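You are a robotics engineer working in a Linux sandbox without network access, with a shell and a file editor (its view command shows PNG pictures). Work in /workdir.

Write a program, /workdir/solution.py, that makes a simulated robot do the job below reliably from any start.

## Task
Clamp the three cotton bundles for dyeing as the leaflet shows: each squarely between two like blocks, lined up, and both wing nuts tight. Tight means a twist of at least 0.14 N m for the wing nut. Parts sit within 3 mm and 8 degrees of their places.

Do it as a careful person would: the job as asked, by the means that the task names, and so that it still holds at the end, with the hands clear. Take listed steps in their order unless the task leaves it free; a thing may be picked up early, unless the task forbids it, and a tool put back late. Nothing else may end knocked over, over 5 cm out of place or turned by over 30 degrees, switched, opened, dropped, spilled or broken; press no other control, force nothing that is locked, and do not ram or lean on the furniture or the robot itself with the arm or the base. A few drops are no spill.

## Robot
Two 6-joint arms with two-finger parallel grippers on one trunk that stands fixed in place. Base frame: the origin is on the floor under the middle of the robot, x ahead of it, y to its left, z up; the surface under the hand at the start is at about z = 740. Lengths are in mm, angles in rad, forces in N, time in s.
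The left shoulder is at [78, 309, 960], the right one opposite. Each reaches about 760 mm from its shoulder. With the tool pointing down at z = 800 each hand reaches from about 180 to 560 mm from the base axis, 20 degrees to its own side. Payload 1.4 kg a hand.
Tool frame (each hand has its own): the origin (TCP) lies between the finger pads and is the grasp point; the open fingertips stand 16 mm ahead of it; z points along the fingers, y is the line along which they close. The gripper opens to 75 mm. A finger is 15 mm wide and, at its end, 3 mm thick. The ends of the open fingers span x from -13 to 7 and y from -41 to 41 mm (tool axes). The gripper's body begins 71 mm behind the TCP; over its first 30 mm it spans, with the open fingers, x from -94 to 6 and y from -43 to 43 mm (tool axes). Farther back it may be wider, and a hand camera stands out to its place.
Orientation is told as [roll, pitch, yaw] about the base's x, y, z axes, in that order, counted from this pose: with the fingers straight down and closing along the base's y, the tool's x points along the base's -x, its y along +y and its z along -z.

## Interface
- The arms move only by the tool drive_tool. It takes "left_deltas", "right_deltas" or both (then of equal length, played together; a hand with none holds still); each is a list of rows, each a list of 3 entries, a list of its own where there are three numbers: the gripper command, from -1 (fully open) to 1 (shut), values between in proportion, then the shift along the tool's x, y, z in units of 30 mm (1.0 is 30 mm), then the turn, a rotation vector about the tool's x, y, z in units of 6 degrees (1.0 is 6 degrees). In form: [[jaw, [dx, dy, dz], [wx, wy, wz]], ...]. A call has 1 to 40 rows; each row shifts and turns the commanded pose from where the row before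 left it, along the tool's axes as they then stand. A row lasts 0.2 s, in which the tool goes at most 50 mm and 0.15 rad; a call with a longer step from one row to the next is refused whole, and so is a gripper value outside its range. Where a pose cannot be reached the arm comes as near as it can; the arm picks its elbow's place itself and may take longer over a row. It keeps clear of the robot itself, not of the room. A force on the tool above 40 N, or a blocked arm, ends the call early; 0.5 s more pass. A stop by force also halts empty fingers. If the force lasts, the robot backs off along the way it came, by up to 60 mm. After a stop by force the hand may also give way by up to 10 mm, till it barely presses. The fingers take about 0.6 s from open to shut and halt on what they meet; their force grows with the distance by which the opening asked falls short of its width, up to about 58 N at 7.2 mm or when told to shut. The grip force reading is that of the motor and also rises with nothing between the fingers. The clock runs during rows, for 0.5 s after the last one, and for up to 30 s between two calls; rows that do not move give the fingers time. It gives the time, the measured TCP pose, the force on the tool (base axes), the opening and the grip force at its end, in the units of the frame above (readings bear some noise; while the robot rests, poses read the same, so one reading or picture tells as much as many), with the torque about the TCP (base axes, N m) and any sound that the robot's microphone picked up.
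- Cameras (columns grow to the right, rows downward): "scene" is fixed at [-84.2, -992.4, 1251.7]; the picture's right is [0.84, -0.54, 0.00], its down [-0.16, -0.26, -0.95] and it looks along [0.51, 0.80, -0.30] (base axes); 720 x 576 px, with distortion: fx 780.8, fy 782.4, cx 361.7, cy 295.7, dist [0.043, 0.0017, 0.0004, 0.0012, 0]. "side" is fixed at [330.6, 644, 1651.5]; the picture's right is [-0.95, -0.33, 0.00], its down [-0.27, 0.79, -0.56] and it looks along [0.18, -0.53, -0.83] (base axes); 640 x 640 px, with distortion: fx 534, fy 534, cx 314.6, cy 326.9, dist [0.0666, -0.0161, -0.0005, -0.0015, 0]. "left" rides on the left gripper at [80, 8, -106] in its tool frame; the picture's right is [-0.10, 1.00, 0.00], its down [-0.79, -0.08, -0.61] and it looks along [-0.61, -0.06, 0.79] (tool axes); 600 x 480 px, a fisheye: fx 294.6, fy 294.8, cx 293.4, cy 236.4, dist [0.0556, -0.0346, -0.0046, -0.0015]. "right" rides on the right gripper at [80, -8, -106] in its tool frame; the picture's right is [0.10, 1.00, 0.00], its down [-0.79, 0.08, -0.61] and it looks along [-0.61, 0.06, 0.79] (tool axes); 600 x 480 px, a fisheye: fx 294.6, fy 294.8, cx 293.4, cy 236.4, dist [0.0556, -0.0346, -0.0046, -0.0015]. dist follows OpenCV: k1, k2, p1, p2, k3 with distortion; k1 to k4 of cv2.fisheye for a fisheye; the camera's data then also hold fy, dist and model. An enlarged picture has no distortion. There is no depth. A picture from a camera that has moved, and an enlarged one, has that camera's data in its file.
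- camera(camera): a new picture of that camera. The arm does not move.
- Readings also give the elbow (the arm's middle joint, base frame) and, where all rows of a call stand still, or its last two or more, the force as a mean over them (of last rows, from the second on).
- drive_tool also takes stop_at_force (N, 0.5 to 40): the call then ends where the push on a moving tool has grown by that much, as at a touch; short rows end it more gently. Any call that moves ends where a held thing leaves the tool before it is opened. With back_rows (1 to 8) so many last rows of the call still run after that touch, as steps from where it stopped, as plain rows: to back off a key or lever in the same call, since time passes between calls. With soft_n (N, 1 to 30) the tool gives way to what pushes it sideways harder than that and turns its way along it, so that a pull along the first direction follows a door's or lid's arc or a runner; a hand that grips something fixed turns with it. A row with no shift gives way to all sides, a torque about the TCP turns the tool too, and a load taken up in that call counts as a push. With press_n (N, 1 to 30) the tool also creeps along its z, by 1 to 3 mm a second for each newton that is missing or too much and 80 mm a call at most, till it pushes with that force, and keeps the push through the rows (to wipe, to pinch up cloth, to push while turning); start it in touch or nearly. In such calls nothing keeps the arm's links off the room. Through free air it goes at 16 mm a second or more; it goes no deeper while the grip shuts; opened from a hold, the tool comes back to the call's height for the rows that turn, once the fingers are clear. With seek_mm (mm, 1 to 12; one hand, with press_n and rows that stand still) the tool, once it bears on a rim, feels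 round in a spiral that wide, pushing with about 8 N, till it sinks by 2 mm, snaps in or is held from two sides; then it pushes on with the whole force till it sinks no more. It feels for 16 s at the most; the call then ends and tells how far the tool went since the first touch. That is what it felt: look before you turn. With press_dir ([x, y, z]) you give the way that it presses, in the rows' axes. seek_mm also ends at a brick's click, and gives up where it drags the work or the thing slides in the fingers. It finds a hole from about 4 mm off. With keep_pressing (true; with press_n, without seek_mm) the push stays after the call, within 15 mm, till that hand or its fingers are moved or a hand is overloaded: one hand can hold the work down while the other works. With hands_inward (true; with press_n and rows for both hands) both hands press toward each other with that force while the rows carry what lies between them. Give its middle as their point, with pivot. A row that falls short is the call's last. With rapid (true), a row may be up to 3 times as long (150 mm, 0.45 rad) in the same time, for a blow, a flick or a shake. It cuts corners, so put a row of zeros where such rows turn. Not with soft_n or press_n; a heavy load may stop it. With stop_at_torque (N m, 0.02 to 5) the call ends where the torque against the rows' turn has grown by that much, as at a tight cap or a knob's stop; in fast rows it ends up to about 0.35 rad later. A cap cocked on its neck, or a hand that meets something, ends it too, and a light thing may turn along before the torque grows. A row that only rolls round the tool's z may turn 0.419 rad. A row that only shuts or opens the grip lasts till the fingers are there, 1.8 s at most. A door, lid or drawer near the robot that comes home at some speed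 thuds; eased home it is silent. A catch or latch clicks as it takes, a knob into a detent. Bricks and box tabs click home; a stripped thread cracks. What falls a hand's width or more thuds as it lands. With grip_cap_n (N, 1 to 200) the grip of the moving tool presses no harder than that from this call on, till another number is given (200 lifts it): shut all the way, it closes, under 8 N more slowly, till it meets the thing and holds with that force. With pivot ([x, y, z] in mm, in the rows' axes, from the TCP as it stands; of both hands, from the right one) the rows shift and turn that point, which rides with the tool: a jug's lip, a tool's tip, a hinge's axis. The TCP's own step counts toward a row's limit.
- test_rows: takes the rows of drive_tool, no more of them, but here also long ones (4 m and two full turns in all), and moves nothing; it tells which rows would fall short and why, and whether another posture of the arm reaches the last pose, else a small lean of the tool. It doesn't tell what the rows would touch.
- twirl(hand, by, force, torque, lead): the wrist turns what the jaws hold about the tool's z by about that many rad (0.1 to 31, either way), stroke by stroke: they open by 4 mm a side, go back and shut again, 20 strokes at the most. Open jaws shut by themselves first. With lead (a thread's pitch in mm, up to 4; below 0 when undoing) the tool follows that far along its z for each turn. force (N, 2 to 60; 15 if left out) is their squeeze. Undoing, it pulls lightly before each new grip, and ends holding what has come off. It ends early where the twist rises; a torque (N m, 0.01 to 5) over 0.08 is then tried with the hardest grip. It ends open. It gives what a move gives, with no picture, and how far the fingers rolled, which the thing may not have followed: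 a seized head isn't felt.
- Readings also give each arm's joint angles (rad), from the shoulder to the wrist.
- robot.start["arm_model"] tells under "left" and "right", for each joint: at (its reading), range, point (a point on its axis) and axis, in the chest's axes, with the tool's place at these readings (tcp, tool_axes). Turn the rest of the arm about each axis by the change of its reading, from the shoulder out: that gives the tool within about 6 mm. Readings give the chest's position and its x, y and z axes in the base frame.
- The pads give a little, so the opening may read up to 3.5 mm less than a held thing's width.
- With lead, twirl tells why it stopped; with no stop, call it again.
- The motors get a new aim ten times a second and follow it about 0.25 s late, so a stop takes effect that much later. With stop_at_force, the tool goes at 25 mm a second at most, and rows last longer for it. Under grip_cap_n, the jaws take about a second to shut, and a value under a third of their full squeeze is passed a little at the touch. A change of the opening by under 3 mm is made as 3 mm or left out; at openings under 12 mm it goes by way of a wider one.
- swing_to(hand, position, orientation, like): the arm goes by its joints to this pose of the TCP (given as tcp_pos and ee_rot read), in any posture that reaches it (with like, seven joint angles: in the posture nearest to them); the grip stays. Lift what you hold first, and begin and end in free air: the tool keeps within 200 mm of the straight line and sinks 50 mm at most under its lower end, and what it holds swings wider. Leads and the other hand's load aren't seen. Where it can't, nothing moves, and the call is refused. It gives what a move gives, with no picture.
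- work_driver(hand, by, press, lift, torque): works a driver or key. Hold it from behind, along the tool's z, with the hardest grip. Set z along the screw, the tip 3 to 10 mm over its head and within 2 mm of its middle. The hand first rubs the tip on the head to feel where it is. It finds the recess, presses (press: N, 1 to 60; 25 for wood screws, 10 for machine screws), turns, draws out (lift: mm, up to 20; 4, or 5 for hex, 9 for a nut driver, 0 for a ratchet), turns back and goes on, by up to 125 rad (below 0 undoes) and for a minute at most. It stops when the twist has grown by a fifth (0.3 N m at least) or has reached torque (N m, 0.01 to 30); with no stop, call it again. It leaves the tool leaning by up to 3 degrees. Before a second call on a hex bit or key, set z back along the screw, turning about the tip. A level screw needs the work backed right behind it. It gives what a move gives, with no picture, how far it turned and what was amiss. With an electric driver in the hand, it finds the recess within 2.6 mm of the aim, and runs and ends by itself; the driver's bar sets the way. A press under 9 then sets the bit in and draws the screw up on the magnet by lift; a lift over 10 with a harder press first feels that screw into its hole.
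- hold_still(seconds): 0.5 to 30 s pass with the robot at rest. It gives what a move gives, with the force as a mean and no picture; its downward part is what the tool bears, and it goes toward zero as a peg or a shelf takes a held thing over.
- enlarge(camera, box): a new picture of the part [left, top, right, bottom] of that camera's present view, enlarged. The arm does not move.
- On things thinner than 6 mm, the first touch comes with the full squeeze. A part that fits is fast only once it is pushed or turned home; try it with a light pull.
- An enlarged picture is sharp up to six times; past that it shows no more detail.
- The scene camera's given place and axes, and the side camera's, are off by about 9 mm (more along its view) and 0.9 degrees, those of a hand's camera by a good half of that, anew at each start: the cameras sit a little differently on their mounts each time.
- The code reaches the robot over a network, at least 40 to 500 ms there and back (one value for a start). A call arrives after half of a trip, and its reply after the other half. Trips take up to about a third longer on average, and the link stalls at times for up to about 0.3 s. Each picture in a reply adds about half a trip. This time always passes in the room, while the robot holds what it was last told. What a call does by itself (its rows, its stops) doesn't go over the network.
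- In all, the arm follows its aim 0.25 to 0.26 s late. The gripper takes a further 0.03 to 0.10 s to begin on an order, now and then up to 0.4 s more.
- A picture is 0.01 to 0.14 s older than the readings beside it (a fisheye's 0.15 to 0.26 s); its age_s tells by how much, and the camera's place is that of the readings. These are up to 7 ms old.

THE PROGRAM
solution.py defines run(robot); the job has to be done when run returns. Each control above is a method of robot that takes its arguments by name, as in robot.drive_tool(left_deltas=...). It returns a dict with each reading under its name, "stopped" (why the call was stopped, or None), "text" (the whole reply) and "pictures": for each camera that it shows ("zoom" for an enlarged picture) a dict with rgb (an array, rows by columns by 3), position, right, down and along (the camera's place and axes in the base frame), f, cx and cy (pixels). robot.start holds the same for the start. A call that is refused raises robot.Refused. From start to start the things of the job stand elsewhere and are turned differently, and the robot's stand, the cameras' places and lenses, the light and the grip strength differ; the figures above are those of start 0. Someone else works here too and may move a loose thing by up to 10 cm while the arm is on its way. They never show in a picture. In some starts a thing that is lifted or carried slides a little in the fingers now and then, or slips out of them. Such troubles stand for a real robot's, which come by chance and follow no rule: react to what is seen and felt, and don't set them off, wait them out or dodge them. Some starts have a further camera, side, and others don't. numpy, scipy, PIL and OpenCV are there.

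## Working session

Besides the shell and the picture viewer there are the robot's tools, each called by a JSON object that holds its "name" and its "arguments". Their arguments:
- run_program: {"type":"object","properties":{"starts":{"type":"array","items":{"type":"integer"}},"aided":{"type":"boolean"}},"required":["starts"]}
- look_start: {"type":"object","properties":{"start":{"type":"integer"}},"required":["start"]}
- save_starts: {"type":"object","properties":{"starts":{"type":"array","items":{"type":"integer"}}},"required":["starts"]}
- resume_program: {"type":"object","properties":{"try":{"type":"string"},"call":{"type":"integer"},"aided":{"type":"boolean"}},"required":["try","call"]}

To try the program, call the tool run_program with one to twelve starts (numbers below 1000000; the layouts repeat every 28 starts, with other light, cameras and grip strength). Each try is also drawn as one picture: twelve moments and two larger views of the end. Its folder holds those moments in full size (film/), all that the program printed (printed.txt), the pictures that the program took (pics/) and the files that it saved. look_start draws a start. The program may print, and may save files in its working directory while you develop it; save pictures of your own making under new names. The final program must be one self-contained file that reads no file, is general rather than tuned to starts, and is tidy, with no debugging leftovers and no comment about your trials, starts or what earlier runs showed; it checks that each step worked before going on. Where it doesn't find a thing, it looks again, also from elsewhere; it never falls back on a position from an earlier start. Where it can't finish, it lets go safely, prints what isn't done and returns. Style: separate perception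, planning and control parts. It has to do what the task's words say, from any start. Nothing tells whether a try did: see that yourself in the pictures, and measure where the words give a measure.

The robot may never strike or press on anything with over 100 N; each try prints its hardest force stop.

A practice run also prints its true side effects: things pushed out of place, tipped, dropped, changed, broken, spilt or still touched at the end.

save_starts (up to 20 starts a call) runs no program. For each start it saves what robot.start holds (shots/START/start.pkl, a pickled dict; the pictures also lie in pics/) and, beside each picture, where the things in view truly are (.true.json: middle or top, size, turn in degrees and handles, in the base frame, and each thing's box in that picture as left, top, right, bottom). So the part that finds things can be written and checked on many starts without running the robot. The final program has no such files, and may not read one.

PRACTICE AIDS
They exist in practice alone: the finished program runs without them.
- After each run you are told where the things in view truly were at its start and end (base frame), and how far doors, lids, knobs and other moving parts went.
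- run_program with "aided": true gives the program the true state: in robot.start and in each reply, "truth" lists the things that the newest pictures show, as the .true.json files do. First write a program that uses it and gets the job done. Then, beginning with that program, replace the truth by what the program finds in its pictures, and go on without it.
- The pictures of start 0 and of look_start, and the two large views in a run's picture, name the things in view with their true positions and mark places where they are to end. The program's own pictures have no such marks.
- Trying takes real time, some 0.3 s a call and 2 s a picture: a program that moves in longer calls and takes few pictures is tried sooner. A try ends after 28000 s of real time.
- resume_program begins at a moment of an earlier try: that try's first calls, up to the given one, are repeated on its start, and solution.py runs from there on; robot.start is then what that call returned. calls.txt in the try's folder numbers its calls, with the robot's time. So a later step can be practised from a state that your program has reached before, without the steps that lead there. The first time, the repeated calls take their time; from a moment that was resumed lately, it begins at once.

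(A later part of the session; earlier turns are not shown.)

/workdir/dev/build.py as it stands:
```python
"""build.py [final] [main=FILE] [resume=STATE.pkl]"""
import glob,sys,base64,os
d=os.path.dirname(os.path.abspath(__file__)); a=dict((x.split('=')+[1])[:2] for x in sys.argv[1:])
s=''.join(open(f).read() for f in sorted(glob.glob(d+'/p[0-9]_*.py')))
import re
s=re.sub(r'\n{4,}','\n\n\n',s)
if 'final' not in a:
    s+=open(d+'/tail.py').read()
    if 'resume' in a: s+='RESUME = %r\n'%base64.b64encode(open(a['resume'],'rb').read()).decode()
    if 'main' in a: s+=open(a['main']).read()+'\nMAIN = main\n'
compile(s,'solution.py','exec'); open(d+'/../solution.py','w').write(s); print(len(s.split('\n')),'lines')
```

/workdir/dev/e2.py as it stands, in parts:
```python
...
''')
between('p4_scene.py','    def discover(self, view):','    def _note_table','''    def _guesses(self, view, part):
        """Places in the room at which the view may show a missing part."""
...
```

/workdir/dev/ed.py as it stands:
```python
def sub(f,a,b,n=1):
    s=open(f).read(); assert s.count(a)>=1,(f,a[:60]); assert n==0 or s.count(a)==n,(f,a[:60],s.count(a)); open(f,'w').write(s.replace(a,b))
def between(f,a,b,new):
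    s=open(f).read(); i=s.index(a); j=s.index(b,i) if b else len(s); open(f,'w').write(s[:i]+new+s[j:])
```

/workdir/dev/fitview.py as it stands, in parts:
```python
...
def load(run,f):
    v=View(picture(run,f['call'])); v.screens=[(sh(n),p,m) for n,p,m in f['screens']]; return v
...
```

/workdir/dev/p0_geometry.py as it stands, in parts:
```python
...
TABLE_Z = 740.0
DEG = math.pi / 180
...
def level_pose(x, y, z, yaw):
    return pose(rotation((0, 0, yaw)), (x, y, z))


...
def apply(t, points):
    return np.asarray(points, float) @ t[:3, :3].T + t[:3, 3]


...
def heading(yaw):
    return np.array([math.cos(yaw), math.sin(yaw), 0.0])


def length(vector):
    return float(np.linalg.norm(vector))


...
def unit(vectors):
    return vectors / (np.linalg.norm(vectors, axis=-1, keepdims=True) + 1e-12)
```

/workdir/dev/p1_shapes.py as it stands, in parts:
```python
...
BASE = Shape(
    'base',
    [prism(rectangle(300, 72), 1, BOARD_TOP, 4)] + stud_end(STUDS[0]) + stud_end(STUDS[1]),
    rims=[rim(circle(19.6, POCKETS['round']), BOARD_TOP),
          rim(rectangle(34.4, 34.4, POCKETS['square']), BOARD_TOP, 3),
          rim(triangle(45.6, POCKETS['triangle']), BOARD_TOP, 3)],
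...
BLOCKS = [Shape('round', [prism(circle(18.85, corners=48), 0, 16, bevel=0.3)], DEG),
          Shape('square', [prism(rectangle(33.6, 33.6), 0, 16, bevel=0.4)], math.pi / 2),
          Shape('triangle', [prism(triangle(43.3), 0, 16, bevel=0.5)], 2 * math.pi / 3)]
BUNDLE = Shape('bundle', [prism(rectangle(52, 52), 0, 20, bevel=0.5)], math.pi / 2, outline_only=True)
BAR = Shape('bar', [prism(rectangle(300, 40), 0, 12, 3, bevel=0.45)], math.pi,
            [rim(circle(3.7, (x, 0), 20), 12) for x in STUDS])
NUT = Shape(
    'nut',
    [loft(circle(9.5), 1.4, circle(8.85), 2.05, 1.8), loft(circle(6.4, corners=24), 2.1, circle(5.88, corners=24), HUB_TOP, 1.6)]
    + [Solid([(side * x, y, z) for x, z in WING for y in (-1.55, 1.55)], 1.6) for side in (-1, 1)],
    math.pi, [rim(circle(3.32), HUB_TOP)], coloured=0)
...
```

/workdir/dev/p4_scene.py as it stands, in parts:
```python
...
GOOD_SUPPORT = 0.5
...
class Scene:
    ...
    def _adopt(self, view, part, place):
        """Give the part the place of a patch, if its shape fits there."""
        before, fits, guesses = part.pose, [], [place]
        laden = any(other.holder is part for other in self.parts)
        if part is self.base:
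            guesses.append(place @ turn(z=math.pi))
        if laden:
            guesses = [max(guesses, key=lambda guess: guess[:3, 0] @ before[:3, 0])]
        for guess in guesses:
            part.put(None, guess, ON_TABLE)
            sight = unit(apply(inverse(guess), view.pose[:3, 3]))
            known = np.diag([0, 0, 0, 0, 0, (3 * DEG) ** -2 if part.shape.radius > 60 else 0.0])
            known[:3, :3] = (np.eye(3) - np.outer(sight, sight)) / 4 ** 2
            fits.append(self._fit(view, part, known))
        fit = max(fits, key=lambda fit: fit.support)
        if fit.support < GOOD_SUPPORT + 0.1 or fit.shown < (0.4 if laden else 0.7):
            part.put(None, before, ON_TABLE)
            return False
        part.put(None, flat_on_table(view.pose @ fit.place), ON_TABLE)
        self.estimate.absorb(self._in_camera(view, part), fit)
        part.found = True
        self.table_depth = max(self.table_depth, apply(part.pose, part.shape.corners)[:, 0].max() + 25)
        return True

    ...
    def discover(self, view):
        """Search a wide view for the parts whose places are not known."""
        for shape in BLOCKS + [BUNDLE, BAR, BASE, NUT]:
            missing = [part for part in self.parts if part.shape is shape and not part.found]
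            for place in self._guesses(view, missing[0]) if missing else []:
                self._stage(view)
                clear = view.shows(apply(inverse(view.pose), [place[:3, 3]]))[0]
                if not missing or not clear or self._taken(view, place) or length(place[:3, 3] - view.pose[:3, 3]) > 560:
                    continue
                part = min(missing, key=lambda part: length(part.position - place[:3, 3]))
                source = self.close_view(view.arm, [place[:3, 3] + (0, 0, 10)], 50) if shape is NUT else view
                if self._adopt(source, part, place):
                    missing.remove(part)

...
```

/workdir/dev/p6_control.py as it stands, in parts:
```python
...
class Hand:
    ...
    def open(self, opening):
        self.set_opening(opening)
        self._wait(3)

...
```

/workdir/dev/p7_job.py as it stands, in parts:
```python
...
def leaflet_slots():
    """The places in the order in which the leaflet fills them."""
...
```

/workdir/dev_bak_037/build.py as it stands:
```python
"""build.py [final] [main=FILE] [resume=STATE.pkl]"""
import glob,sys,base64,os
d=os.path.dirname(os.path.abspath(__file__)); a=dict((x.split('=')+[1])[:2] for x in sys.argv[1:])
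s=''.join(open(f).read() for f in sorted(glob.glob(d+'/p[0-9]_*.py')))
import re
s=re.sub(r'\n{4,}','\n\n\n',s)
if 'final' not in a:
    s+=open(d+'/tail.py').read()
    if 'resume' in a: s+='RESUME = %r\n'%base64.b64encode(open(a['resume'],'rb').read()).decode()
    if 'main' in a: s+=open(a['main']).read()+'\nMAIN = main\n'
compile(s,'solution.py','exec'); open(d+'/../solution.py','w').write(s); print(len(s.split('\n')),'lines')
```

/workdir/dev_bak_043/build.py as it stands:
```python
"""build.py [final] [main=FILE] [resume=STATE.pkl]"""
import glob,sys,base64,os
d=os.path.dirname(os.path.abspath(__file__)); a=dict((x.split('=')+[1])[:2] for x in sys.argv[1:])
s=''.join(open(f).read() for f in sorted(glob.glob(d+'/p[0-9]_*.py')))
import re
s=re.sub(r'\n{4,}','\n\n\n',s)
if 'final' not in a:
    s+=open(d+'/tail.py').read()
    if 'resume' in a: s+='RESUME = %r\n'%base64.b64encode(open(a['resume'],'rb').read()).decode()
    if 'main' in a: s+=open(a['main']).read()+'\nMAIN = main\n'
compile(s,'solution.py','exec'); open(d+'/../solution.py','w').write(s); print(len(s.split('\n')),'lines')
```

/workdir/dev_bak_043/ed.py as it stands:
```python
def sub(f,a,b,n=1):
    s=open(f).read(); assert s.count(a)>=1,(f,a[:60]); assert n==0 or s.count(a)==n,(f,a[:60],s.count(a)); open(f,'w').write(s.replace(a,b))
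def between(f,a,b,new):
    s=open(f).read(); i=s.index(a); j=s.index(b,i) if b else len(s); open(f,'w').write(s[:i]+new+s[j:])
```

```bash
cd /workdir/dev; export OMP_NUM_THREADS=1 OPENBLAS_NUM_THREADS=1; python - <<'E'
from ed import *
sub('p4_scene.py','if fit.support < GOOD_SUPPORT + 0.1 or','if fit.support < (0.6 if part.shape in (BASE, NUT) else 0.75) or')
sub('p4_scene.py','for shape in BLOCKS + [BUNDLE, BAR, BASE, NUT]:','for shape in BLOCKS + [BUNDLE, BASE, BAR, NUT]:')
E
cat > bias.py <<'E'
"""bias.py RUNS: true errors per slot, radial (+ = away from the left root) and tangential, per verdict stage"""
from fitview import *
A={}
for run in sorted(sum([glob.glob(f'/workdir/runs/{r}*') for r in sys.argv[1:]],[])):
    if not os.path.exists(run+'/truths.pkl'): continue
    TT=pickle.load(open(run+'/truths.pkl','rb'))
    if len(TT)<6: continue
    TT=[TT[0],TT[1],TT[-3],TT[-2],TT[-1]]
    for k,(c,T) in enumerate(TT):
        g=lambda n:[t for t in T if n in t['name'].split()]
        cen=lambda t:np.array(t['centre'],float)-6.25*('triangle' in t['name'])*heading((t['yaw']+90)*DEG)
        b=g('base')[0]; lo=[min(g(n),key=lambda t:t['centre'][2]) for n in('round','square','triangle')]
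        B=level_pose(*b['centre'][:2],TABLE_Z,b['yaw']*DEG)
        r=unit(B[:2,3]-(60,300)); t_=np.array([-r[1],r[0]]); row=[]
        for s in leaflet_slots()[:10]:
            d=min((cen(t)-apply(B@s.place,(0,0,s.shape.height/2)) for t in g(s.shape.name)),key=length)[:2]
            row.append((d@r,d@t_) if length(d)<10 else (np.nan,np.nan))
        A.setdefault(k,[]).append(row)
import warnings; warnings.simplefilter('ignore')
for k,n in enumerate(['before bar','after bar','nuts on','nut 1 tight','end']):
    a=np.array(A[k]); print(n,len(a)); print('  rad mean',np.nanmean(a[:,:,0],0),'sd',np.nanstd(a[:,:,0],0)); print('  tan mean',np.nanmean(a[:,:,1],0),'sd',np.nanstd(a[:,:,1],0))
E
python bias.py 043 045
```

```text
before bar 11
  rad mean [-0.07 -0.06  0.01 -0.01  0.05  0.05 -0.37 -0.23 -0.47   nan] sd [0.65 0.36 0.46 0.9  0.81 0.83 0.83 0.63 0.67  nan]
  tan mean [-0.2  -0.67  0.04  0.1  -0.75  0.16 -0.51 -0.7  -0.41   nan] sd [0.62 0.57 0.79 0.76 0.93 0.8  0.74 0.65 0.54  nan]
after bar 11
  rad mean [-0.16  0.01  0.01  0.02  0.02 -0.04 -0.46 -0.24 -0.55  0.3 ] sd [0.71 0.3  0.46 0.71 0.72 0.77 0.8  0.52 0.65 0.46]
  tan mean [-0.23 -0.84  0.04  0.01 -0.69  0.12 -0.55 -0.9  -0.44  0.48] sd [0.64 0.55 0.79 0.73 0.9  0.78 0.79 0.56 0.49 0.61]
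nuts on 11
  rad mean [ 0.03  0.01 -0.26 -0.02  0.03 -0.33 -0.37 -0.17 -0.68  0.21] sd [0.44 0.48 0.61 0.9  0.64 0.88 1.   0.58 0.44 0.44]
  tan mean [ 0.12 -0.45  0.13  0.32 -0.18  0.34  0.01 -0.36  0.05  0.67] sd [0.65 0.54 0.69 1.01 0.96 0.59 0.88 0.48 0.19 0.64]
nut 1 tight 11
  rad mean [-0.06 -0.41 -0.52 -0.3  -0.19 -0.46 -0.65 -0.7  -0.95 -0.16] sd [0.72 0.4  0.76 0.88 0.71 0.91 0.57 0.66 0.67 0.53]
  tan mean [-0.13 -0.55 -0.19  0.11 -0.35  0.24 -0.44 -0.63 -0.34  0.3 ] sd [0.51 0.52 0.63 0.68 0.89 0.63 0.75 0.87 0.88 0.65]
end 11
  rad mean [-0.33 -0.26 -0.52 -0.52 -0.31 -0.52 -0.93 -0.79 -1.14 -0.57] sd [0.58 0.48 0.62 0.91 0.99 0.99 0.94 0.75 0.86 0.59]
  tan mean [-0.25 -0.58 -0.13 -0.1  -0.69  0.01 -0.53 -0.9  -0.19  0.16] sd [0.61 0.67 0.55 0.83 0.91 0.67 0.83 0.91 0.92 0.63]
```

```bash
cd /workdir/dev; python build.py
```

```text
2302 lines
```

{"name": "run_program", "arguments": {"starts": [55,58,66,54,33,35,37,39,41,44,49,50], "aided": true}}

```text
start 55: the program ran to its end; ended at 1609 s after 836 calls; force stops 0; side effects: none; picture: runs/046_start55/film.png
truly, at the start (base frame, mm): dye clamp base middle [517.0, 119.0, 784.0], turned 80.0 degrees; round resist block middle [357.0, 270.0, 748.0], turned 110.0 degrees; round resist block middle [533.0, 382.0, 748.0], turned 160.0 degrees; folded cotton bundle middle [392.0, -19.0, 750.0], turned -106.0 degrees; square resist block middle [394.0, 379.0, 748.0], turned -71.0 degrees; square resist block middle [496.0, 519.0, 748.0], turned -134.0 degrees; folded cotton bundle middle [556.0, -98.0, 750.0], turned -160.0 degrees; triangle resist block middle [384.0, 503.0, 748.0], turned -36.0 degrees; triangle resist block middle [460.0, 361.0, 748.0], turned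 -86.0 degrees; folded cotton bundle middle [525.0, -279.0, 750.0], turned -86.0 degrees; clamp bar middle [638.0, -119.0, 746.0], turned -90.0 degrees; wing nut middle [465.0, -94.0, 750.0], turned -130.0 degrees; wing nut middle [330.0, -207.0, 750.0], turned -65.0 degrees
truly, at the end (base frame, mm): dye clamp base middle [473.0, 132.0, 784.0], turned 62.0 degrees; round resist block middle [437.0, 65.0, 796.0], turned 69.0 degrees; round resist block middle [437.0, 65.0, 760.0], turned -174.0 degrees; folded cotton bundle middle [473.0, 133.0, 778.0], turned -28.0 degrees; square resist block middle [473.0, 132.0, 760.0], turned -118.0 degrees; square resist block middle [473.0, 132.0, 796.0], turned 151.0 degrees; folded cotton bundle middle [436.0, 66.0, 778.0], turned -119.0 degrees; triangle resist block middle [517.0, 202.0, 796.0], turned -58.0 degrees; triangle resist block middle [518.0, 199.0, 760.0], turned -59.0 degrees; folded cotton bundle middle [509.0, 201.0, 778.0], turned 151.0 degrees; clamp bar middle [473.0, 132.0, 810.0], turned -118.0 degrees; wing nut middle [534.0, 246.0, 826.0], turned -87.0 degrees; wing nut middle [411.0, 17.0, 826.0], turned -32.0 degrees; centre medallion middle [405.0, -765.0, 744.0], turned -90.0 degrees
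The three bundles are clamped and both wing nuts are tight.
ro(-0 0|0) sq(0 0|0) tr(-1 -1|-1) bu(0 2|-1) bu(1 0|0) bu(2 1|-1) ro(-0 0|-0) sq(0 0|-1) tr(1 1|-0) ba(0 0|0) nu(-1 1|826) nu(-1 -0|826)
calls 836 sim 1608.2 cpu 212 missing []

start 58: the program ran to its end; ended at 1328 s after 717 calls; force stops 0; side effects: none; picture: runs/046_start58/film.png
truly, at the start (base frame, mm): dye clamp base middle [468.0, 145.0, 784.0], turned 136.0 degrees; round resist block middle [365.0, 339.0, 748.0], turned -174.0 degrees; round resist block middle [571.0, 455.0, 748.0], turned 18.0 degrees; folded cotton bundle middle [523.0, -58.0, 750.0], turned -61.0 degrees; square resist block middle [554.0, 311.0, 748.0], turned -95.0 degrees; square resist block middle [591.0, 520.0, 748.0], turned -85.0 degrees; folded cotton bundle middle [601.0, -213.0, 750.0], turned -115.0 degrees; triangle resist block middle [444.0, 534.0, 748.0], turned -47.0 degrees; triangle resist block middle [471.0, 381.0, 748.0], turned 76.0 degrees; folded cotton bundle middle [470.0, -299.0, 750.0], turned -88.0 degrees; clamp bar middle [687.0, 72.0, 746.0], turned -72.0 degrees; wing nut middle [392.0, -53.0, 750.0], turned -131.0 degrees; wing nut middle [456.0, -185.0, 750.0], turned -92.0 degrees
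truly, at the end (base frame, mm): dye clamp base middle [386.0, 128.0, 784.0], turned 102.0 degrees; round resist block middle [400.0, 54.0, 796.0], turned 120.0 degrees; round resist block middle [401.0, 54.0, 760.0], turned -97.0 degrees; folded cotton bundle middle [401.0, 52.0, 778.0], turned 12.0 degrees; square resist block middle [386.0, 127.0, 760.0], turned -78.0 degrees; square resist block middle [385.0, 128.0, 796.0], turned -78.0 degrees; folded cotton bundle middle [369.0, 202.0, 778.0], turned -168.0 degrees; triangle resist block middle [377.0, 198.0, 796.0], turned -138.0 degrees; triangle resist block middle [376.0, 209.0, 760.0], turned -18.0 degrees; folded cotton bundle middle [385.0, 128.0, 778.0], turned -78.0 degrees; clamp bar middle [385.0, 128.0, 810.0], turned -78.0 degrees; wing nut middle [359.0, 255.0, 826.0], turned -14.0 degrees; wing nut middle [413.0, 1.0, 826.0], turned 35.0 degrees; centre medallion middle [455.0, -715.0, 744.0], turned -90.0 degrees
The three bundles are clamped and both wing nuts are tight.
ro(0 1|0) sq(-1 0|0) tr(-0 0|-0) bu(-1 1|0) bu(0 1|0) bu(-0 1|0) ro(1 2|-0) sq(0 1|0) tr(-0 1|-0) ba(0 1|0) nu(0 -0|826) nu(-0 0|826)
calls 717 sim 1328.2 cpu 185 missing []

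start 66: the program ran to its end; ended at 1445 s after 804 calls; force stops 0; side effects: none; picture: runs/046_start66/film.png
truly, at the start (base frame, mm): dye clamp base middle [455.0, 288.0, 784.0], turned 136.0 degrees; round resist block middle [439.0, 466.0, 748.0], turned 171.0 degrees; round resist block middle [632.0, 566.0, 748.0], turned -55.0 degrees; folded cotton bundle middle [513.0, 8.0, 750.0], turned -91.0 degrees; square resist block middle [434.0, 554.0, 748.0], turned -80.0 degrees; square resist block middle [566.0, 652.0, 748.0], turned -119.0 degrees; folded cotton bundle middle [601.0, -49.0, 750.0], turned -118.0 degrees; triangle resist block middle [522.0, 540.0, 748.0], turned -85.0 degrees; triangle resist block middle [547.0, 462.0, 748.0], turned -94.0 degrees; folded cotton bundle middle [420.0, -217.0, 750.0], turned 93.0 degrees; clamp bar middle [662.0, 233.0, 746.0], turned -91.0 degrees; wing nut middle [384.0, 70.0, 750.0], turned 154.0 degrees; wing nut middle [420.0, -79.0, 750.0], turned -73.0 degrees
truly, at the end (base frame, mm): dye clamp base middle [446.0, 309.0, 784.0], turned 125.0 degrees; round resist block middle [489.0, 247.0, 760.0], turned 113.0 degrees; round resist block middle [487.0, 247.0, 796.0], turned -73.0 degrees; folded cotton bundle middle [488.0, 246.0, 778.0], turned -145.0 degrees; square resist block middle [446.0, 308.0, 760.0], turned -55.0 degrees; square resist block middle [444.0, 307.0, 796.0], turned -146.0 degrees; folded cotton bundle middle [400.0, 371.0, 778.0], turned -145.0 degrees; triangle resist block middle [410.0, 370.0, 760.0], turned -115.0 degrees; triangle resist block middle [409.0, 369.0, 796.0], turned -115.0 degrees; folded cotton bundle middle [446.0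, 308.0, 778.0], turned 125.0 degrees; clamp bar middle [446.0, 308.0, 810.0], turned 125.0 degrees; wing nut middle [371.0, 416.0, 826.0], turned -53.0 degrees; wing nut middle [521.0, 203.0, 826.0], turned -29.0 degrees; centre medallion middle [455.0, -615.0, 744.0], turned -90.0 degrees; red fabric petal middle [401.0, -715.0, 746.0], turned -88.0 degrees; blue fabric petal middle [506.0, -716.0, 746.0], turned -79.0 degrees
The three bundles are clamped and both wing nuts are tight.
ro(1 0|-0) sq(-1 1|0) tr(0 2|-0) bu(0 2|0) bu(-1 1|0) bu(1 2|0) ro(2 2|-0) sq(-0 3|-1) tr(-0 3|-0) ba(-1 1|0) nu(0 -1|826) nu(1 0|826)
calls 804 sim 1444.6 cpu 209 missing []

start 54: the program ran to its end; ended at 1499 s after 696 calls; force stops 0; side effects: none; picture: runs/046_start54/film.png
truly, at the start (base frame, mm): dye clamp base middle [433.0, 333.0, 784.0], turned -145.0 degrees; round resist block middle [350.0, 509.0, 748.0], turned -52.0 degrees; round resist block middle [431.0, 606.0, 748.0], turned -3.0 degrees; folded cotton bundle middle [502.0, 93.0, 750.0], turned -92.0 degrees; square resist block middle [330.0, 604.0, 748.0], turned -48.0 degrees; square resist block middle [515.0, 662.0, 748.0], turned -60.0 degrees; folded cotton bundle middle [589.0, -35.0, 750.0], turned -89.0 degrees; triangle resist block middle [430.0, 708.0, 748.0], turned -1.0 degrees; triangle resist block middle [420.0, 532.0, 748.0], turned -81.0 degrees; folded cotton bundle middle [367.0, -144.0, 750.0], turned 157.0 degrees; clamp bar middle [461.0, 165.0, 746.0], turned 3.0 degrees; wing nut middle [411.0, 54.0, 750.0], turned -156.0 degrees; wing nut middle [306.0, -26.0, 750.0], turned -43.0 degrees
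truly, at the end (base frame, mm): dye clamp base middle [395.0, 373.0, 784.0], turned -126.0 degrees; round resist block middle [440.0, 434.0, 760.0], turned -177.0 degrees; round resist block middle [440.0, 433.0, 796.0], turned -18.0 degrees; folded cotton bundle middle [440.0, 433.0, 778.0], turned 54.0 degrees; square resist block middle [395.0, 373.0, 760.0], turned -126.0 degrees; square resist block middle [395.0, 372.0, 796.0], turned -36.0 degrees; folded cotton bundle middle [351.0, 310.0, 778.0], turned -37.0 degrees; triangle resist block middle [349.0, 319.0, 796.0], turned -6.0 degrees; triangle resist block middle [349.0, 319.0, 760.0], turned -6.0 degrees; folded cotton bundle middle [396.0, 373.0, 778.0], turned 144.0 degrees; clamp bar middle [396.0, 373.0, 810.0], turned 54.0 degrees; wing nut middle [472.0, 478.0, 826.0], turned -25.0 degrees; wing nut middle [319.0, 267.0, 826.0], turned 144.0 degrees; centre medallion middle [405.0, -565.0, 744.0], turned -90.0 degrees; red fabric petal middle [351.0, -665.0, 746.0], turned -88.0 degrees; blue fabric petal middle [456.0, -666.0, 746.0], turned -79.0 degrees
The three bundles are clamped and both wing nuts are tight.
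ro(0 1|-0) sq(0 -0|0) tr(0 2|0) bu(1 1|0) bu(-1 1|0) bu(1 1|-1) ro(1 1|-0) sq(1 1|0) tr(0 2|0) ba(-1 1|0) nu(-0 1|826) nu(0 1|826)
calls 696 sim 1498.5 cpu 184 missing []

start 33: the program ran to its end; ended at 1225 s after 634 calls; force stops 0; side effects: none; picture: runs/046_start33/film.png
truly, at the start (base frame, mm): dye clamp base middle [361.0, 117.0, 784.0], turned -116.0 degrees; round resist block middle [311.0, 328.0, 748.0], turned -59.0 degrees; round resist block middle [478.0, 478.0, 748.0], turned -82.0 degrees; folded cotton bundle middle [477.0, -81.0, 750.0], turned -86.0 degrees; square resist block middle [288.0, 395.0, 748.0], turned -84.0 degrees; square resist block middle [401.0, 486.0, 748.0], turned -80.0 degrees; folded cotton bundle middle [392.0, -142.0, 750.0], turned -109.0 degrees; triangle resist block middle [323.0, 502.0, 748.0], turned 93.0 degrees; triangle resist block middle [374.0, 329.0, 748.0], turned -84.0 degrees; folded cotton bundle middle [535.0, -304.0, 750.0], turned -95.0 degrees; clamp bar middle [531.0, 146.0, 746.0], turned 99.0 degrees; wing nut middle [324.0, -123.0, 750.0], turned -108.0 degrees; wing nut middle [415.0, -236.0, 750.0], turned -37.0 degrees
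truly, at the end (base frame, mm): dye clamp base middle [369.0, 111.0, 784.0], turned -120.0 degrees; round resist block middle [407.0, 177.0, 760.0], turned -165.0 degrees; round resist block middle [407.0, 176.0, 796.0], turned -118.0 degrees; folded cotton bundle middle [330.0, 46.0, 778.0], turned -30.0 degrees; square resist block middle [368.0, 111.0, 796.0], turned 150.0 degrees; square resist block middle [368.0, 111.0, 760.0], turned -121.0 degrees; folded cotton bundle middle [408.0, 177.0, 778.0], turned -31.0 degrees; triangle resist block middle [326.0, 54.0, 796.0], turned -1.0 degrees; triangle resist block middle [321.0, 44.0, 760.0], turned 119.0 degrees; folded cotton bundle middle [369.0, 110.0, 778.0], turned -31.0 degrees; clamp bar middle [368.0, 111.0, 810.0], turned 60.0 degrees; wing nut middle [435.0, 223.0, 826.0], turned -103.0 degrees; wing nut middle [303.0, -1.0, 826.0], turned 41.0 degrees; centre medallion middle [355.0, -715.0, 744.0], turned -90.0 degrees; red fabric petal middle [301.0, -815.0, 746.0], turned -88.0 degrees
The three bundles are clamped and both wing nuts are tight.
ro(-0 -0|0) sq(0 -1|-1) tr(1 -1|-1) bu(-1 1|-1) bu(1 1|-1) bu(-0 -1|0) ro(1 0|-0) sq(0 -1|0) tr(0 -2|-1) ba(0 -1|0) nu(0 1|826) nu(-0 -1|826)
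calls 634 sim 1224.6 cpu 147 missing []

start 35: the program ran to its end; ended at 1524 s after 681 calls; force stops 0; side effects: none; picture: runs/046_start35/film.png
truly, at the start (base frame, mm): dye clamp base middle [444.0, 219.0, 784.0], turned 77.0 degrees; round resist block middle [299.0, 427.0, 748.0], turned -97.0 degrees; round resist block middle [449.0, 488.0, 748.0], turned -133.0 degrees; folded cotton bundle middle [539.0, -17.0, 750.0], turned -28.0 degrees; square resist block middle [269.0, 492.0, 748.0], turned -49.0 degrees; square resist block middle [501.0, 591.0, 748.0], turned 49.0 degrees; folded cotton bundle middle [451.0, -48.0, 750.0], turned -62.0 degrees; triangle resist block middle [421.0, 618.0, 748.0], turned -56.0 degrees; triangle resist block middle [364.0, 425.0, 748.0], turned -73.0 degrees; folded cotton bundle middle [438.0, -232.0, 750.0], turned -90.0 degrees; clamp bar middle [581.0, 341.0, 746.0], turned -93.0 degrees; wing nut middle [369.0, -64.0, 750.0], turned -64.0 degrees; wing nut middle [319.0, -66.0, 750.0], turned -71.0 degrees
truly, at the end (base frame, mm): dye clamp base middle [425.0, 222.0, 784.0], turned 69.0 degrees; round resist block middle [399.0, 151.0, 760.0], turned 117.0 degrees; round resist block middle [398.0, 151.0, 796.0], turned 161.0 degrees; folded cotton bundle middle [426.0, 222.0, 778.0], turned -21.0 degrees; square resist block middle [425.0, 221.0, 796.0], turned 159.0 degrees; square resist block middle [425.0, 222.0, 760.0], turned -21.0 degrees; folded cotton bundle middle [398.0, 151.0, 778.0], turned -111.0 degrees; triangle resist block middle [461.0, 295.0, 760.0], turned -51.0 degrees; triangle resist block middle [460.0, 295.0, 796.0], turned -51.0 degrees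; folded cotton bundle middle [452.0, 292.0, 778.0], turned 159.0 degrees; clamp bar middle [425.0, 223.0, 810.0], turned -111.0 degrees; wing nut middle [471.0, 344.0, 826.0], turned -72.0 degrees; wing nut middle [380.0, 100.0, 826.0], turned -114.0 degrees; centre medallion middle [355.0, -665.0, 744.0], turned -90.0 degrees; red fabric petal middle [301.0, -765.0, 746.0], turned -88.0 degrees; blue fabric petal middle [406.0, -766.0, 746.0], turned -79.0 degrees
The three bundles are clamped and both wing nuts are tight.
ro(0 -1|0) sq(-0 0|0) tr(-0 -0|0) bu(0 -0|0) bu(0 -1|0) bu(-1 -0|0) ro(0 -0|0) sq(-1 -0|0) tr(-1 1|0) ba(1 0|0) nu(-0 -2|826) nu(0 1|826)
calls 681 sim 1522.9 cpu 169 missing []

start 37: the program ran to its end; ended at 1306 s after 703 calls; force stops 0; side effects: none; picture: runs/046_start37/film.png
truly, at the start (base frame, mm): dye clamp base middle [384.0, 201.0, 784.0], turned 53.0 degrees; round resist block middle [351.0, 422.0, 748.0], turned -126.0 degrees; round resist block middle [492.0, 451.0, 748.0], turned -137.0 degrees; folded cotton bundle middle [440.0, -50.0, 750.0], turned 139.0 degrees; square resist block middle [336.0, 491.0, 748.0], turned -49.0 degrees; square resist block middle [418.0, 604.0, 748.0], turned 114.0 degrees; folded cotton bundle middle [529.0, -31.0, 750.0], turned 41.0 degrees; triangle resist block middle [258.0, 567.0, 748.0], turned -71.0 degrees; triangle resist block middle [418.0, 416.0, 748.0], turned -177.0 degrees; folded cotton bundle middle [536.0, -196.0, 750.0], turned 27.0 degrees; clamp bar middle [570.0, 184.0, 746.0], turned -78.0 degrees; wing nut middle [279.0, -34.0, 750.0], turned -114.0 degrees; wing nut middle [341.0, -63.0, 750.0], turned -85.0 degrees
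truly, at the end (base frame, mm): dye clamp base middle [381.0, 202.0, 784.0], turned 51.0 degrees; round resist block middle [332.0, 144.0, 796.0], turned -171.0 degrees; round resist block middle [333.0, 144.0, 760.0], turned -123.0 degrees; folded cotton bundle middle [382.0, 202.0, 778.0], turned 141.0 degrees; square resist block middle [381.0, 202.0, 760.0], turned -130.0 degrees; square resist block middle [381.0, 202.0, 796.0], turned 50.0 degrees; folded cotton bundle middle [430.0, 261.0, 778.0], turned 140.0 degrees; triangle resist block middle [438.0, 260.0, 760.0], turned -69.0 degrees; triangle resist block middle [430.0, 252.0, 796.0], turned 171.0 degrees; folded cotton bundle middle [334.0, 142.0, 778.0], turned 50.0 degrees; clamp bar middle [381.0, 202.0, 810.0], turned 50.0 degrees; wing nut middle [464.0, 302.0, 826.0], turned -104.0 degrees; wing nut middle [298.0, 102.0, 826.0], turned -40.0 degrees; centre medallion middle [355.0, -665.0, 744.0], turned -90.0 degrees; red fabric petal middle [301.0, -765.0, 746.0], turned -88.0 degrees; blue fabric petal middle [406.0, -766.0, 746.0], turned -79.0 degrees
The three bundles are clamped and both wing nuts are tight.
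ro(1 1|-0) sq(0 -0|-1) tr(-0 -1|0) bu(-0 -1|-1) bu(1 -1|0) bu(1 -1|-1) ro(0 2|-0) sq(0 -0|-1) tr(-1 1|0) ba(0 -0|-1) nu(0 2|826) nu(-0 -2|826)
calls 703 sim 1305.4 cpu 188 missing []

start 39: the program ran to its end; ended at 1378 s after 499 calls; force stops 0; side effects: none; picture: runs/046_start39/film.png
truly, at the start (base frame, mm): dye clamp base middle [358.0, 109.0, 784.0], turned -22.0 degrees; round resist block middle [305.0, 344.0, 748.0], turned -114.0 degrees; round resist block middle [502.0, 472.0, 748.0], turned 134.0 degrees; folded cotton bundle middle [461.0, -37.0, 750.0], turned -70.0 degrees; square resist block middle [318.0, 488.0, 748.0], turned -67.0 degrees; square resist block middle [414.0, 598.0, 748.0], turned -84.0 degrees; folded cotton bundle middle [441.0, -164.0, 750.0], turned -125.0 degrees; triangle resist block middle [289.0, 558.0, 748.0], turned -27.0 degrees; triangle resist block middle [426.0, 452.0, 748.0], turned -94.0 degrees; folded cotton bundle middle [529.0, -280.0, 750.0], turned 150.0 degrees; clamp bar middle [565.0, 252.0, 746.0], turned -83.0 degrees; wing nut middle [390.0, -69.0, 750.0], turned -92.0 degrees; wing nut middle [330.0, -44.0, 750.0], turned 37.0 degrees
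truly, at the end (base frame, mm): dye clamp base middle [415.0, 184.0, 784.0], turned -79.0 degrees; round resist block middle [400.0, 259.0, 796.0], turned -158.0 degrees; round resist block middle [401.0, 259.0, 760.0], turned 57.0 degrees; folded cotton bundle middle [401.0, 259.0, 778.0], turned -170.0 degrees; square resist block middle [318.0, 488.0, 748.0], turned -67.0 degrees; square resist block middle [414.0, 184.0, 760.0], turned -80.0 degrees; folded cotton bundle middle [415.0, 184.0, 778.0], turned 10.0 degrees; triangle resist block middle [289.0, 558.0, 748.0], turned -27.0 degrees; triangle resist block middle [422.0, 103.0, 760.0], turned 161.0 degrees; folded cotton bundle middle [429.0, 110.0, 778.0], turned -79.0 degrees; clamp bar middle [565.0, 252.0, 746.0], turned -83.0 degrees; wing nut middle [390.0, -69.0, 750.0], turned -92.0 degrees; wing nut middle [330.0, -44.0, 750.0], turned 37.0 degrees; centre medallion middle [355.0, -665.0, 744.0], turned -90.0 degrees; red fabric petal middle [301.0, -765.0, 746.0], turned -88.0 degrees; blue fabric petal middle [406.0, -766.0, 746.0], turned -79.0 degrees
Stopped: the square is not where it was.
Not done: the upper square block is not in place; the upper triangle block is not in place; the bar is not in place; the wing nut by the round blocks is not in place; the wing nut by the triangle blocks is not in place; the wing nut by the round blocks is not tight; the wing nut by the triangle blocks is not tight.
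ro(-0 1|-0) sq(-0 -1|-1) tr(-1 -1|0) bu(-0 1|-1) bu(0 0|-1) bu(-1 -0|0) ro(-0 -0|-0)
calls 499 sim 1377.0 cpu 172 missing ['square']

start 41: the program ran to its end; ended at 1303 s after 682 calls; force stops 0; side effects: none; picture: runs/046_start41/film.png
truly, at the start (base frame, mm): dye clamp base middle [375.0, 284.0, 784.0], turned -44.0 degrees; round resist block middle [272.0, 473.0, 748.0], turned -65.0 degrees; round resist block middle [503.0, 486.0, 748.0], turned -96.0 degrees; folded cotton bundle middle [485.0, 108.0, 750.0], turned -81.0 degrees; square resist block middle [252.0, 574.0, 748.0], turned -6.0 degrees; square resist block middle [459.0, 661.0, 748.0], turned 91.0 degrees; folded cotton bundle middle [519.0, -19.0, 750.0], turned -88.0 degrees; triangle resist block middle [266.0, 639.0, 748.0], turned -74.0 degrees; triangle resist block middle [418.0, 520.0, 748.0], turned -104.0 degrees; folded cotton bundle middle [342.0, -165.0, 750.0], turned -61.0 degrees; clamp bar middle [572.0, 227.0, 746.0], turned -92.0 degrees; wing nut middle [331.0, 40.0, 750.0], turned 57.0 degrees; wing nut middle [392.0, -4.0, 750.0], turned -91.0 degrees
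truly, at the end (base frame, mm): dye clamp base middle [383.0, 306.0, 784.0], turned -52.0 degrees; round resist block middle [336.0, 366.0, 796.0], turned -71.0 degrees; round resist block middle [337.0, 366.0, 760.0], turned -166.0 degrees; folded cotton bundle middle [336.0, 367.0, 778.0], turned -143.0 degrees; square resist block middle [383.0, 305.0, 760.0], turned -52.0 degrees; square resist block middle [384.0, 306.0, 796.0], turned 128.0 degrees; folded cotton bundle middle [430.0, 247.0, 778.0], turned -142.0 degrees; triangle resist block middle [427.0, 237.0, 760.0], turned -172.0 degrees; triangle resist block middle [427.0, 237.0, 796.0], turned -173.0 degrees; folded cotton bundle middle [384.0, 305.0, 778.0], turned 38.0 degrees; clamp bar middle [383.0, 306.0, 810.0], turned -52.0 degrees; wing nut middle [304.0, 409.0, 826.0], turned 97.0 degrees; wing nut middle [463.0, 203.0, 826.0], turned -19.0 degrees; centre medallion middle [355.0, -565.0, 744.0], turned -90.0 degrees; red fabric petal middle [301.0, -665.0, 746.0], turned -88.0 degrees; blue fabric petal middle [406.0, -666.0, 746.0], turned -79.0 degrees
The three bundles are clamped and both wing nuts are tight.
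ro(0 1|-0) sq(1 -1|-0) tr(0 -1|-0) bu(-1 1|-1) bu(1 0|0) bu(-1 1|0) ro(-0 -0|-0) sq(1 1|0) tr(0 -1|-1) ba(-0 0|-0) nu(0 1|826) nu(0 -0|826)
calls 682 sim 1303.0 cpu 184 missing []

start 44: the program ran to its end; ended at 1230 s after 641 calls; force stops 0; side effects: none; picture: runs/046_start44/film.png
truly, at the start (base frame, mm): dye clamp base middle [407.0, 151.0, 784.0], turned -75.0 degrees; round resist block middle [296.0, 253.0, 748.0], turned -99.0 degrees; round resist block middle [460.0, 444.0, 748.0], turned -107.0 degrees; folded cotton bundle middle [468.0, -59.0, 750.0], turned -38.0 degrees; square resist block middle [310.0, 347.0, 748.0], turned -100.0 degrees; square resist block middle [432.0, 558.0, 748.0], turned -124.0 degrees; folded cotton bundle middle [394.0, -169.0, 750.0], turned -118.0 degrees; triangle resist block middle [349.0, 481.0, 748.0], turned -73.0 degrees; triangle resist block middle [385.0, 371.0, 748.0], turned 3.0 degrees; folded cotton bundle middle [370.0, -302.0, 750.0], turned -113.0 degrees; clamp bar middle [575.0, 74.0, 746.0], turned 103.0 degrees; wing nut middle [318.0, -29.0, 750.0], turned -179.0 degrees; wing nut middle [307.0, -160.0, 750.0], turned -45.0 degrees
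truly, at the end (base frame, mm): dye clamp base middle [407.0, 148.0, 784.0], turned -75.0 degrees; round resist block middle [386.0, 221.0, 796.0], turned -120.0 degrees; round resist block middle [387.0, 222.0, 760.0], turned -179.0 degrees; folded cotton bundle middle [387.0, 221.0, 778.0], turned -76.0 degrees; square resist block middle [406.0, 147.0, 796.0], turned -165.0 degrees; square resist block middle [406.0, 148.0, 760.0], turned -165.0 degrees; folded cotton bundle middle [426.0, 75.0, 778.0], turned -75.0 degrees; triangle resist block middle [420.0, 68.0, 796.0], turned 165.0 degrees; triangle resist block middle [428.0, 76.0, 760.0], turned -76.0 degrees; folded cotton bundle middle [406.0, 148.0, 778.0], turned -75.0 degrees; clamp bar middle [407.0, 148.0, 810.0], turned 105.0 degrees; wing nut middle [374.0, 274.0, 826.0], turned -103.0 degrees; wing nut middle [440.0, 22.0, 826.0], turned -34.0 degrees; centre medallion middle [355.0, -715.0, 744.0], turned -90.0 degrees; red fabric petal middle [301.0, -815.0, 746.0], turned -88.0 degrees
The three bundles are clamped and both wing nuts are tight.
ro(-1 -0|-0) sq(-0 -1|0) tr(-1 -1|-1) bu(0 -0|-1) bu(-0 -1|0) bu(-1 -1|0) ro(0 -1|0) sq(1 -1|0) tr(-1 -1|-0) ba(0 0|0) nu(-0 1|826) nu(0 -1|826)
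calls 641 sim 1229.9 cpu 160 missing []

start 49: the program ran to its end; ended at 1293 s after 660 calls; force stops 0; side effects: none; picture: runs/046_start49/film.png
truly, at the start (base frame, mm): dye clamp base middle [363.0, 205.0, 784.0], turned -81.0 degrees; round resist block middle [304.0, 409.0, 748.0], turned 117.0 degrees; round resist block middle [406.0, 547.0, 748.0], turned -23.0 degrees; folded cotton bundle middle [386.0, 5.0, 750.0], turned -101.0 degrees; square resist block middle [272.0, 519.0, 748.0], turned 111.0 degrees; square resist block middle [514.0, 560.0, 748.0], turned -133.0 degrees; folded cotton bundle middle [418.0, -101.0, 750.0], turned -79.0 degrees; triangle resist block middle [456.0, 649.0, 748.0], turned -36.0 degrees; triangle resist block middle [421.0, 445.0, 748.0], turned -55.0 degrees; folded cotton bundle middle [533.0, -161.0, 750.0], turned -105.0 degrees; clamp bar middle [524.0, 73.0, 746.0], turned 90.0 degrees; wing nut middle [277.0, -48.0, 750.0], turned -101.0 degrees; wing nut middle [341.0, -73.0, 750.0], turned -63.0 degrees
truly, at the end (base frame, mm): dye clamp base middle [364.0, 203.0, 784.0], turned -82.0 degrees; round resist block middle [353.0, 279.0, 760.0], turned 24.0 degrees; round resist block middle [352.0, 277.0, 796.0], turned -75.0 degrees; folded cotton bundle middle [353.0, 278.0, 778.0], turned -83.0 degrees; square resist block middle [363.0, 203.0, 796.0], turned 98.0 degrees; square resist block middle [363.0, 203.0, 760.0], turned -172.0 degrees; folded cotton bundle middle [364.0, 203.0, 778.0], turned 8.0 degrees; triangle resist block middle [367.0, 122.0, 760.0], turned 158.0 degrees; triangle resist block middle [375.0, 128.0, 796.0], turned -82.0 degrees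; folded cotton bundle middle [374.0, 127.0, 778.0], turned 8.0 degrees; clamp bar middle [363.0, 202.0, 810.0], turned 98.0 degrees; wing nut middle [381.0, 74.0, 826.0], turned -145.0 degrees; wing nut middle [346.0, 332.0, 826.0], turned -112.0 degrees; centre medallion middle [355.0, -615.0, 744.0], turned -90.0 degrees; red fabric petal middle [301.0, -715.0, 746.0], turned -88.0 degrees; blue fabric petal middle [406.0, -716.0, 746.0], turned -79.0 degrees
The three bundles are clamped and both wing nuts are tight.
ro(-1 -0|-0) sq(-0 -1|-0) tr(-1 -1|-0) bu(0 -0|-1) bu(-0 0|0) bu(1 -1|0) ro(1 -2|-0) sq(-0 -1|0) tr(-0 -2|0) ba(1 -1|0) nu(-0 0|826) nu(0 -1|826)
calls 660 sim 1293.0 cpu 165 missing []

start 50: the program ran to its end; ended at 1561 s after 649 calls; force stops 0; side effects: none; picture: runs/046_start50/film.png
truly, at the start (base frame, mm): dye clamp base middle [454.0, 234.0, 784.0], turned 74.0 degrees; round resist block middle [399.0, 457.0, 748.0], turned -64.0 degrees; round resist block middle [600.0, 430.0, 748.0], turned -141.0 degrees; folded cotton bundle middle [474.0, 21.0, 750.0], turned 109.0 degrees; square resist block middle [497.0, 547.0, 748.0], turned -57.0 degrees; square resist block middle [369.0, 526.0, 748.0], turned 43.0 degrees; folded cotton bundle middle [579.0, -90.0, 750.0], turned -53.0 degrees; triangle resist block middle [454.0, 676.0, 748.0], turned -39.0 degrees; triangle resist block middle [533.0, 450.0, 748.0], turned -92.0 degrees; folded cotton bundle middle [377.0, -200.0, 750.0], turned -50.0 degrees; clamp bar middle [602.0, 192.0, 746.0], turned -100.0 degrees; wing nut middle [371.0, 2.0, 750.0], turned -99.0 degrees; wing nut middle [367.0, -92.0, 750.0], turned -97.0 degrees
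truly, at the end (base frame, mm): dye clamp base middle [458.0, 235.0, 784.0], turned 70.0 degrees; round resist block middle [430.0, 164.0, 796.0], turned -103.0 degrees; round resist block middle [432.0, 164.0, 760.0], turned -102.0 degrees; folded cotton bundle middle [432.0, 165.0, 778.0], turned -21.0 degrees; square resist block middle [458.0, 235.0, 760.0], turned -110.0 degrees; square resist block middle [457.0, 235.0, 796.0], turned -21.0 degrees; folded cotton bundle middle [484.0, 306.0, 778.0], turned 159.0 degrees; triangle resist block middle [492.0, 309.0, 760.0], turned -50.0 degrees; triangle resist block middle [492.0, 310.0, 796.0], turned -50.0 degrees; folded cotton bundle middle [457.0, 236.0, 778.0], turned -20.0 degrees; clamp bar middle [457.0, 236.0, 810.0], turned -110.0 degrees; wing nut middle [413.0, 113.0, 826.0], turned -31.0 degrees; wing nut middle [502.0, 358.0, 826.0], turned -167.0 degrees; centre medallion middle [405.0, -615.0, 744.0], turned -90.0 degrees; red fabric petal middle [351.0, -715.0, 746.0], turned -88.0 degrees; blue fabric petal middle [456.0, -716.0, 746.0], turned -79.0 degrees
The three bundles are clamped and both wing nuts are tight.
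ro(0 0|0) sq(0 0|0) tr(-0 0|0) bu(1 0|-1) bu(1 1|0) bu(-0 -0|-1) ro(-0 2|-0) sq(-0 1|-1) tr(1 1|0) ba(1 1|0) nu(-0 1|826) nu(1 1|826)
calls 649 sim 1560.2 cpu 164 missing []
```

```bash
cd /workdir/dev; ls; wc -l p*.py; cat build.py; cat lg.sh; ls ../runs | tail -15
```

```text
bias.py
build.py
cal.pkl
cal2.pkl
common.py
e1.py
e2.py
e3.py
e4.py
ed.py
fitview.py
g1.py
g10.py
g11.py
g12.py
g2.py
g3.py
g4.py
g5.py
g6.py
g7.py
g8.py
g9.py
kin.py
lg.sh
lib.py
m_bar.py
m_drag.py
m_drag2.py
m_none.py
m_nut.py
m_nut2.py
m_nut3.py
m_nut4.py
m_nuts.py
m_rest.py
m_slab.py
m_stack.py
m_track.py
mont.py
p0_geometry.py
p1_shapes.py
p2_vision.py
p3_arm.py
p4_scene.py
p5_plan.py
p6_control.py
p7_job.py
pics.py
t_bars.py
t_barsize.py
t_cam.py
t_draw.py
t_draw2.py
t_leaf.py
t_match.py
t_nut.py
t_plan.py
t_replay.py
t_resid.py
t_size.py
t_str.py
t_strip.py
t_stroke.py
t_watch.py
tail.py
v0.py
w1.txt
w2.txt
walk.py
   116 p0_geometry.py
   191 p1_shapes.py
   326 p2_vision.py
   246 p3_arm.py
   259 p4_scene.py
   376 p5_plan.py
   135 p6_control.py
   524 p7_job.py
     6 pics.py
  2179 total
"""build.py [final] [main=FILE] [resume=STATE.pkl]"""
import glob,sys,base64,os
d=os.path.dirname(os.path.abspath(__file__)); a=dict((x.split('=')+[1])[:2] for x in sys.argv[1:])
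s=''.join(open(f).read() for f in sorted(glob.glob(d+'/p[0-9]_*.py')))
import re
s=re.sub(r'\n{4,}','\n\n\n',s)
if 'final' not in a:
    s+=open(d+'/tail.py').read()
    if 'resume' in a: s+='RESUME = %r\n'%base64.b64encode(open(a['resume'],'rb').read()).decode()
    if 'main' in a: s+=open(a['main']).read()+'\nMAIN = main\n'
compile(s,'solution.py','exec'); open(d+'/../solution.py','w').write(s); print(len(s.split('\n')),'lines')
#!/bin/bash
# lg.sh RUN [from] [to] : short log
f=$(ls -d /workdir/runs/$1* | head -1)/log.txt
awk -v a=${2:-0} -v b=${3:-99999} '/^\[/{n=substr($1,2)+0} n>=a&&n<=b' $f | grep -E "${4:-CHECKPOINT|TROUBLE|> |line_up|down|sits|FAIL|REFUSED|Error|stop|reach}" | cut -c1-${5:-170}
045_start52
045_start53
045_start55
046_start33
046_start35
046_start37
046_start39
046_start41
046_start44
046_start49
046_start50
046_start54
046_start55
046_start58
046_start66
```

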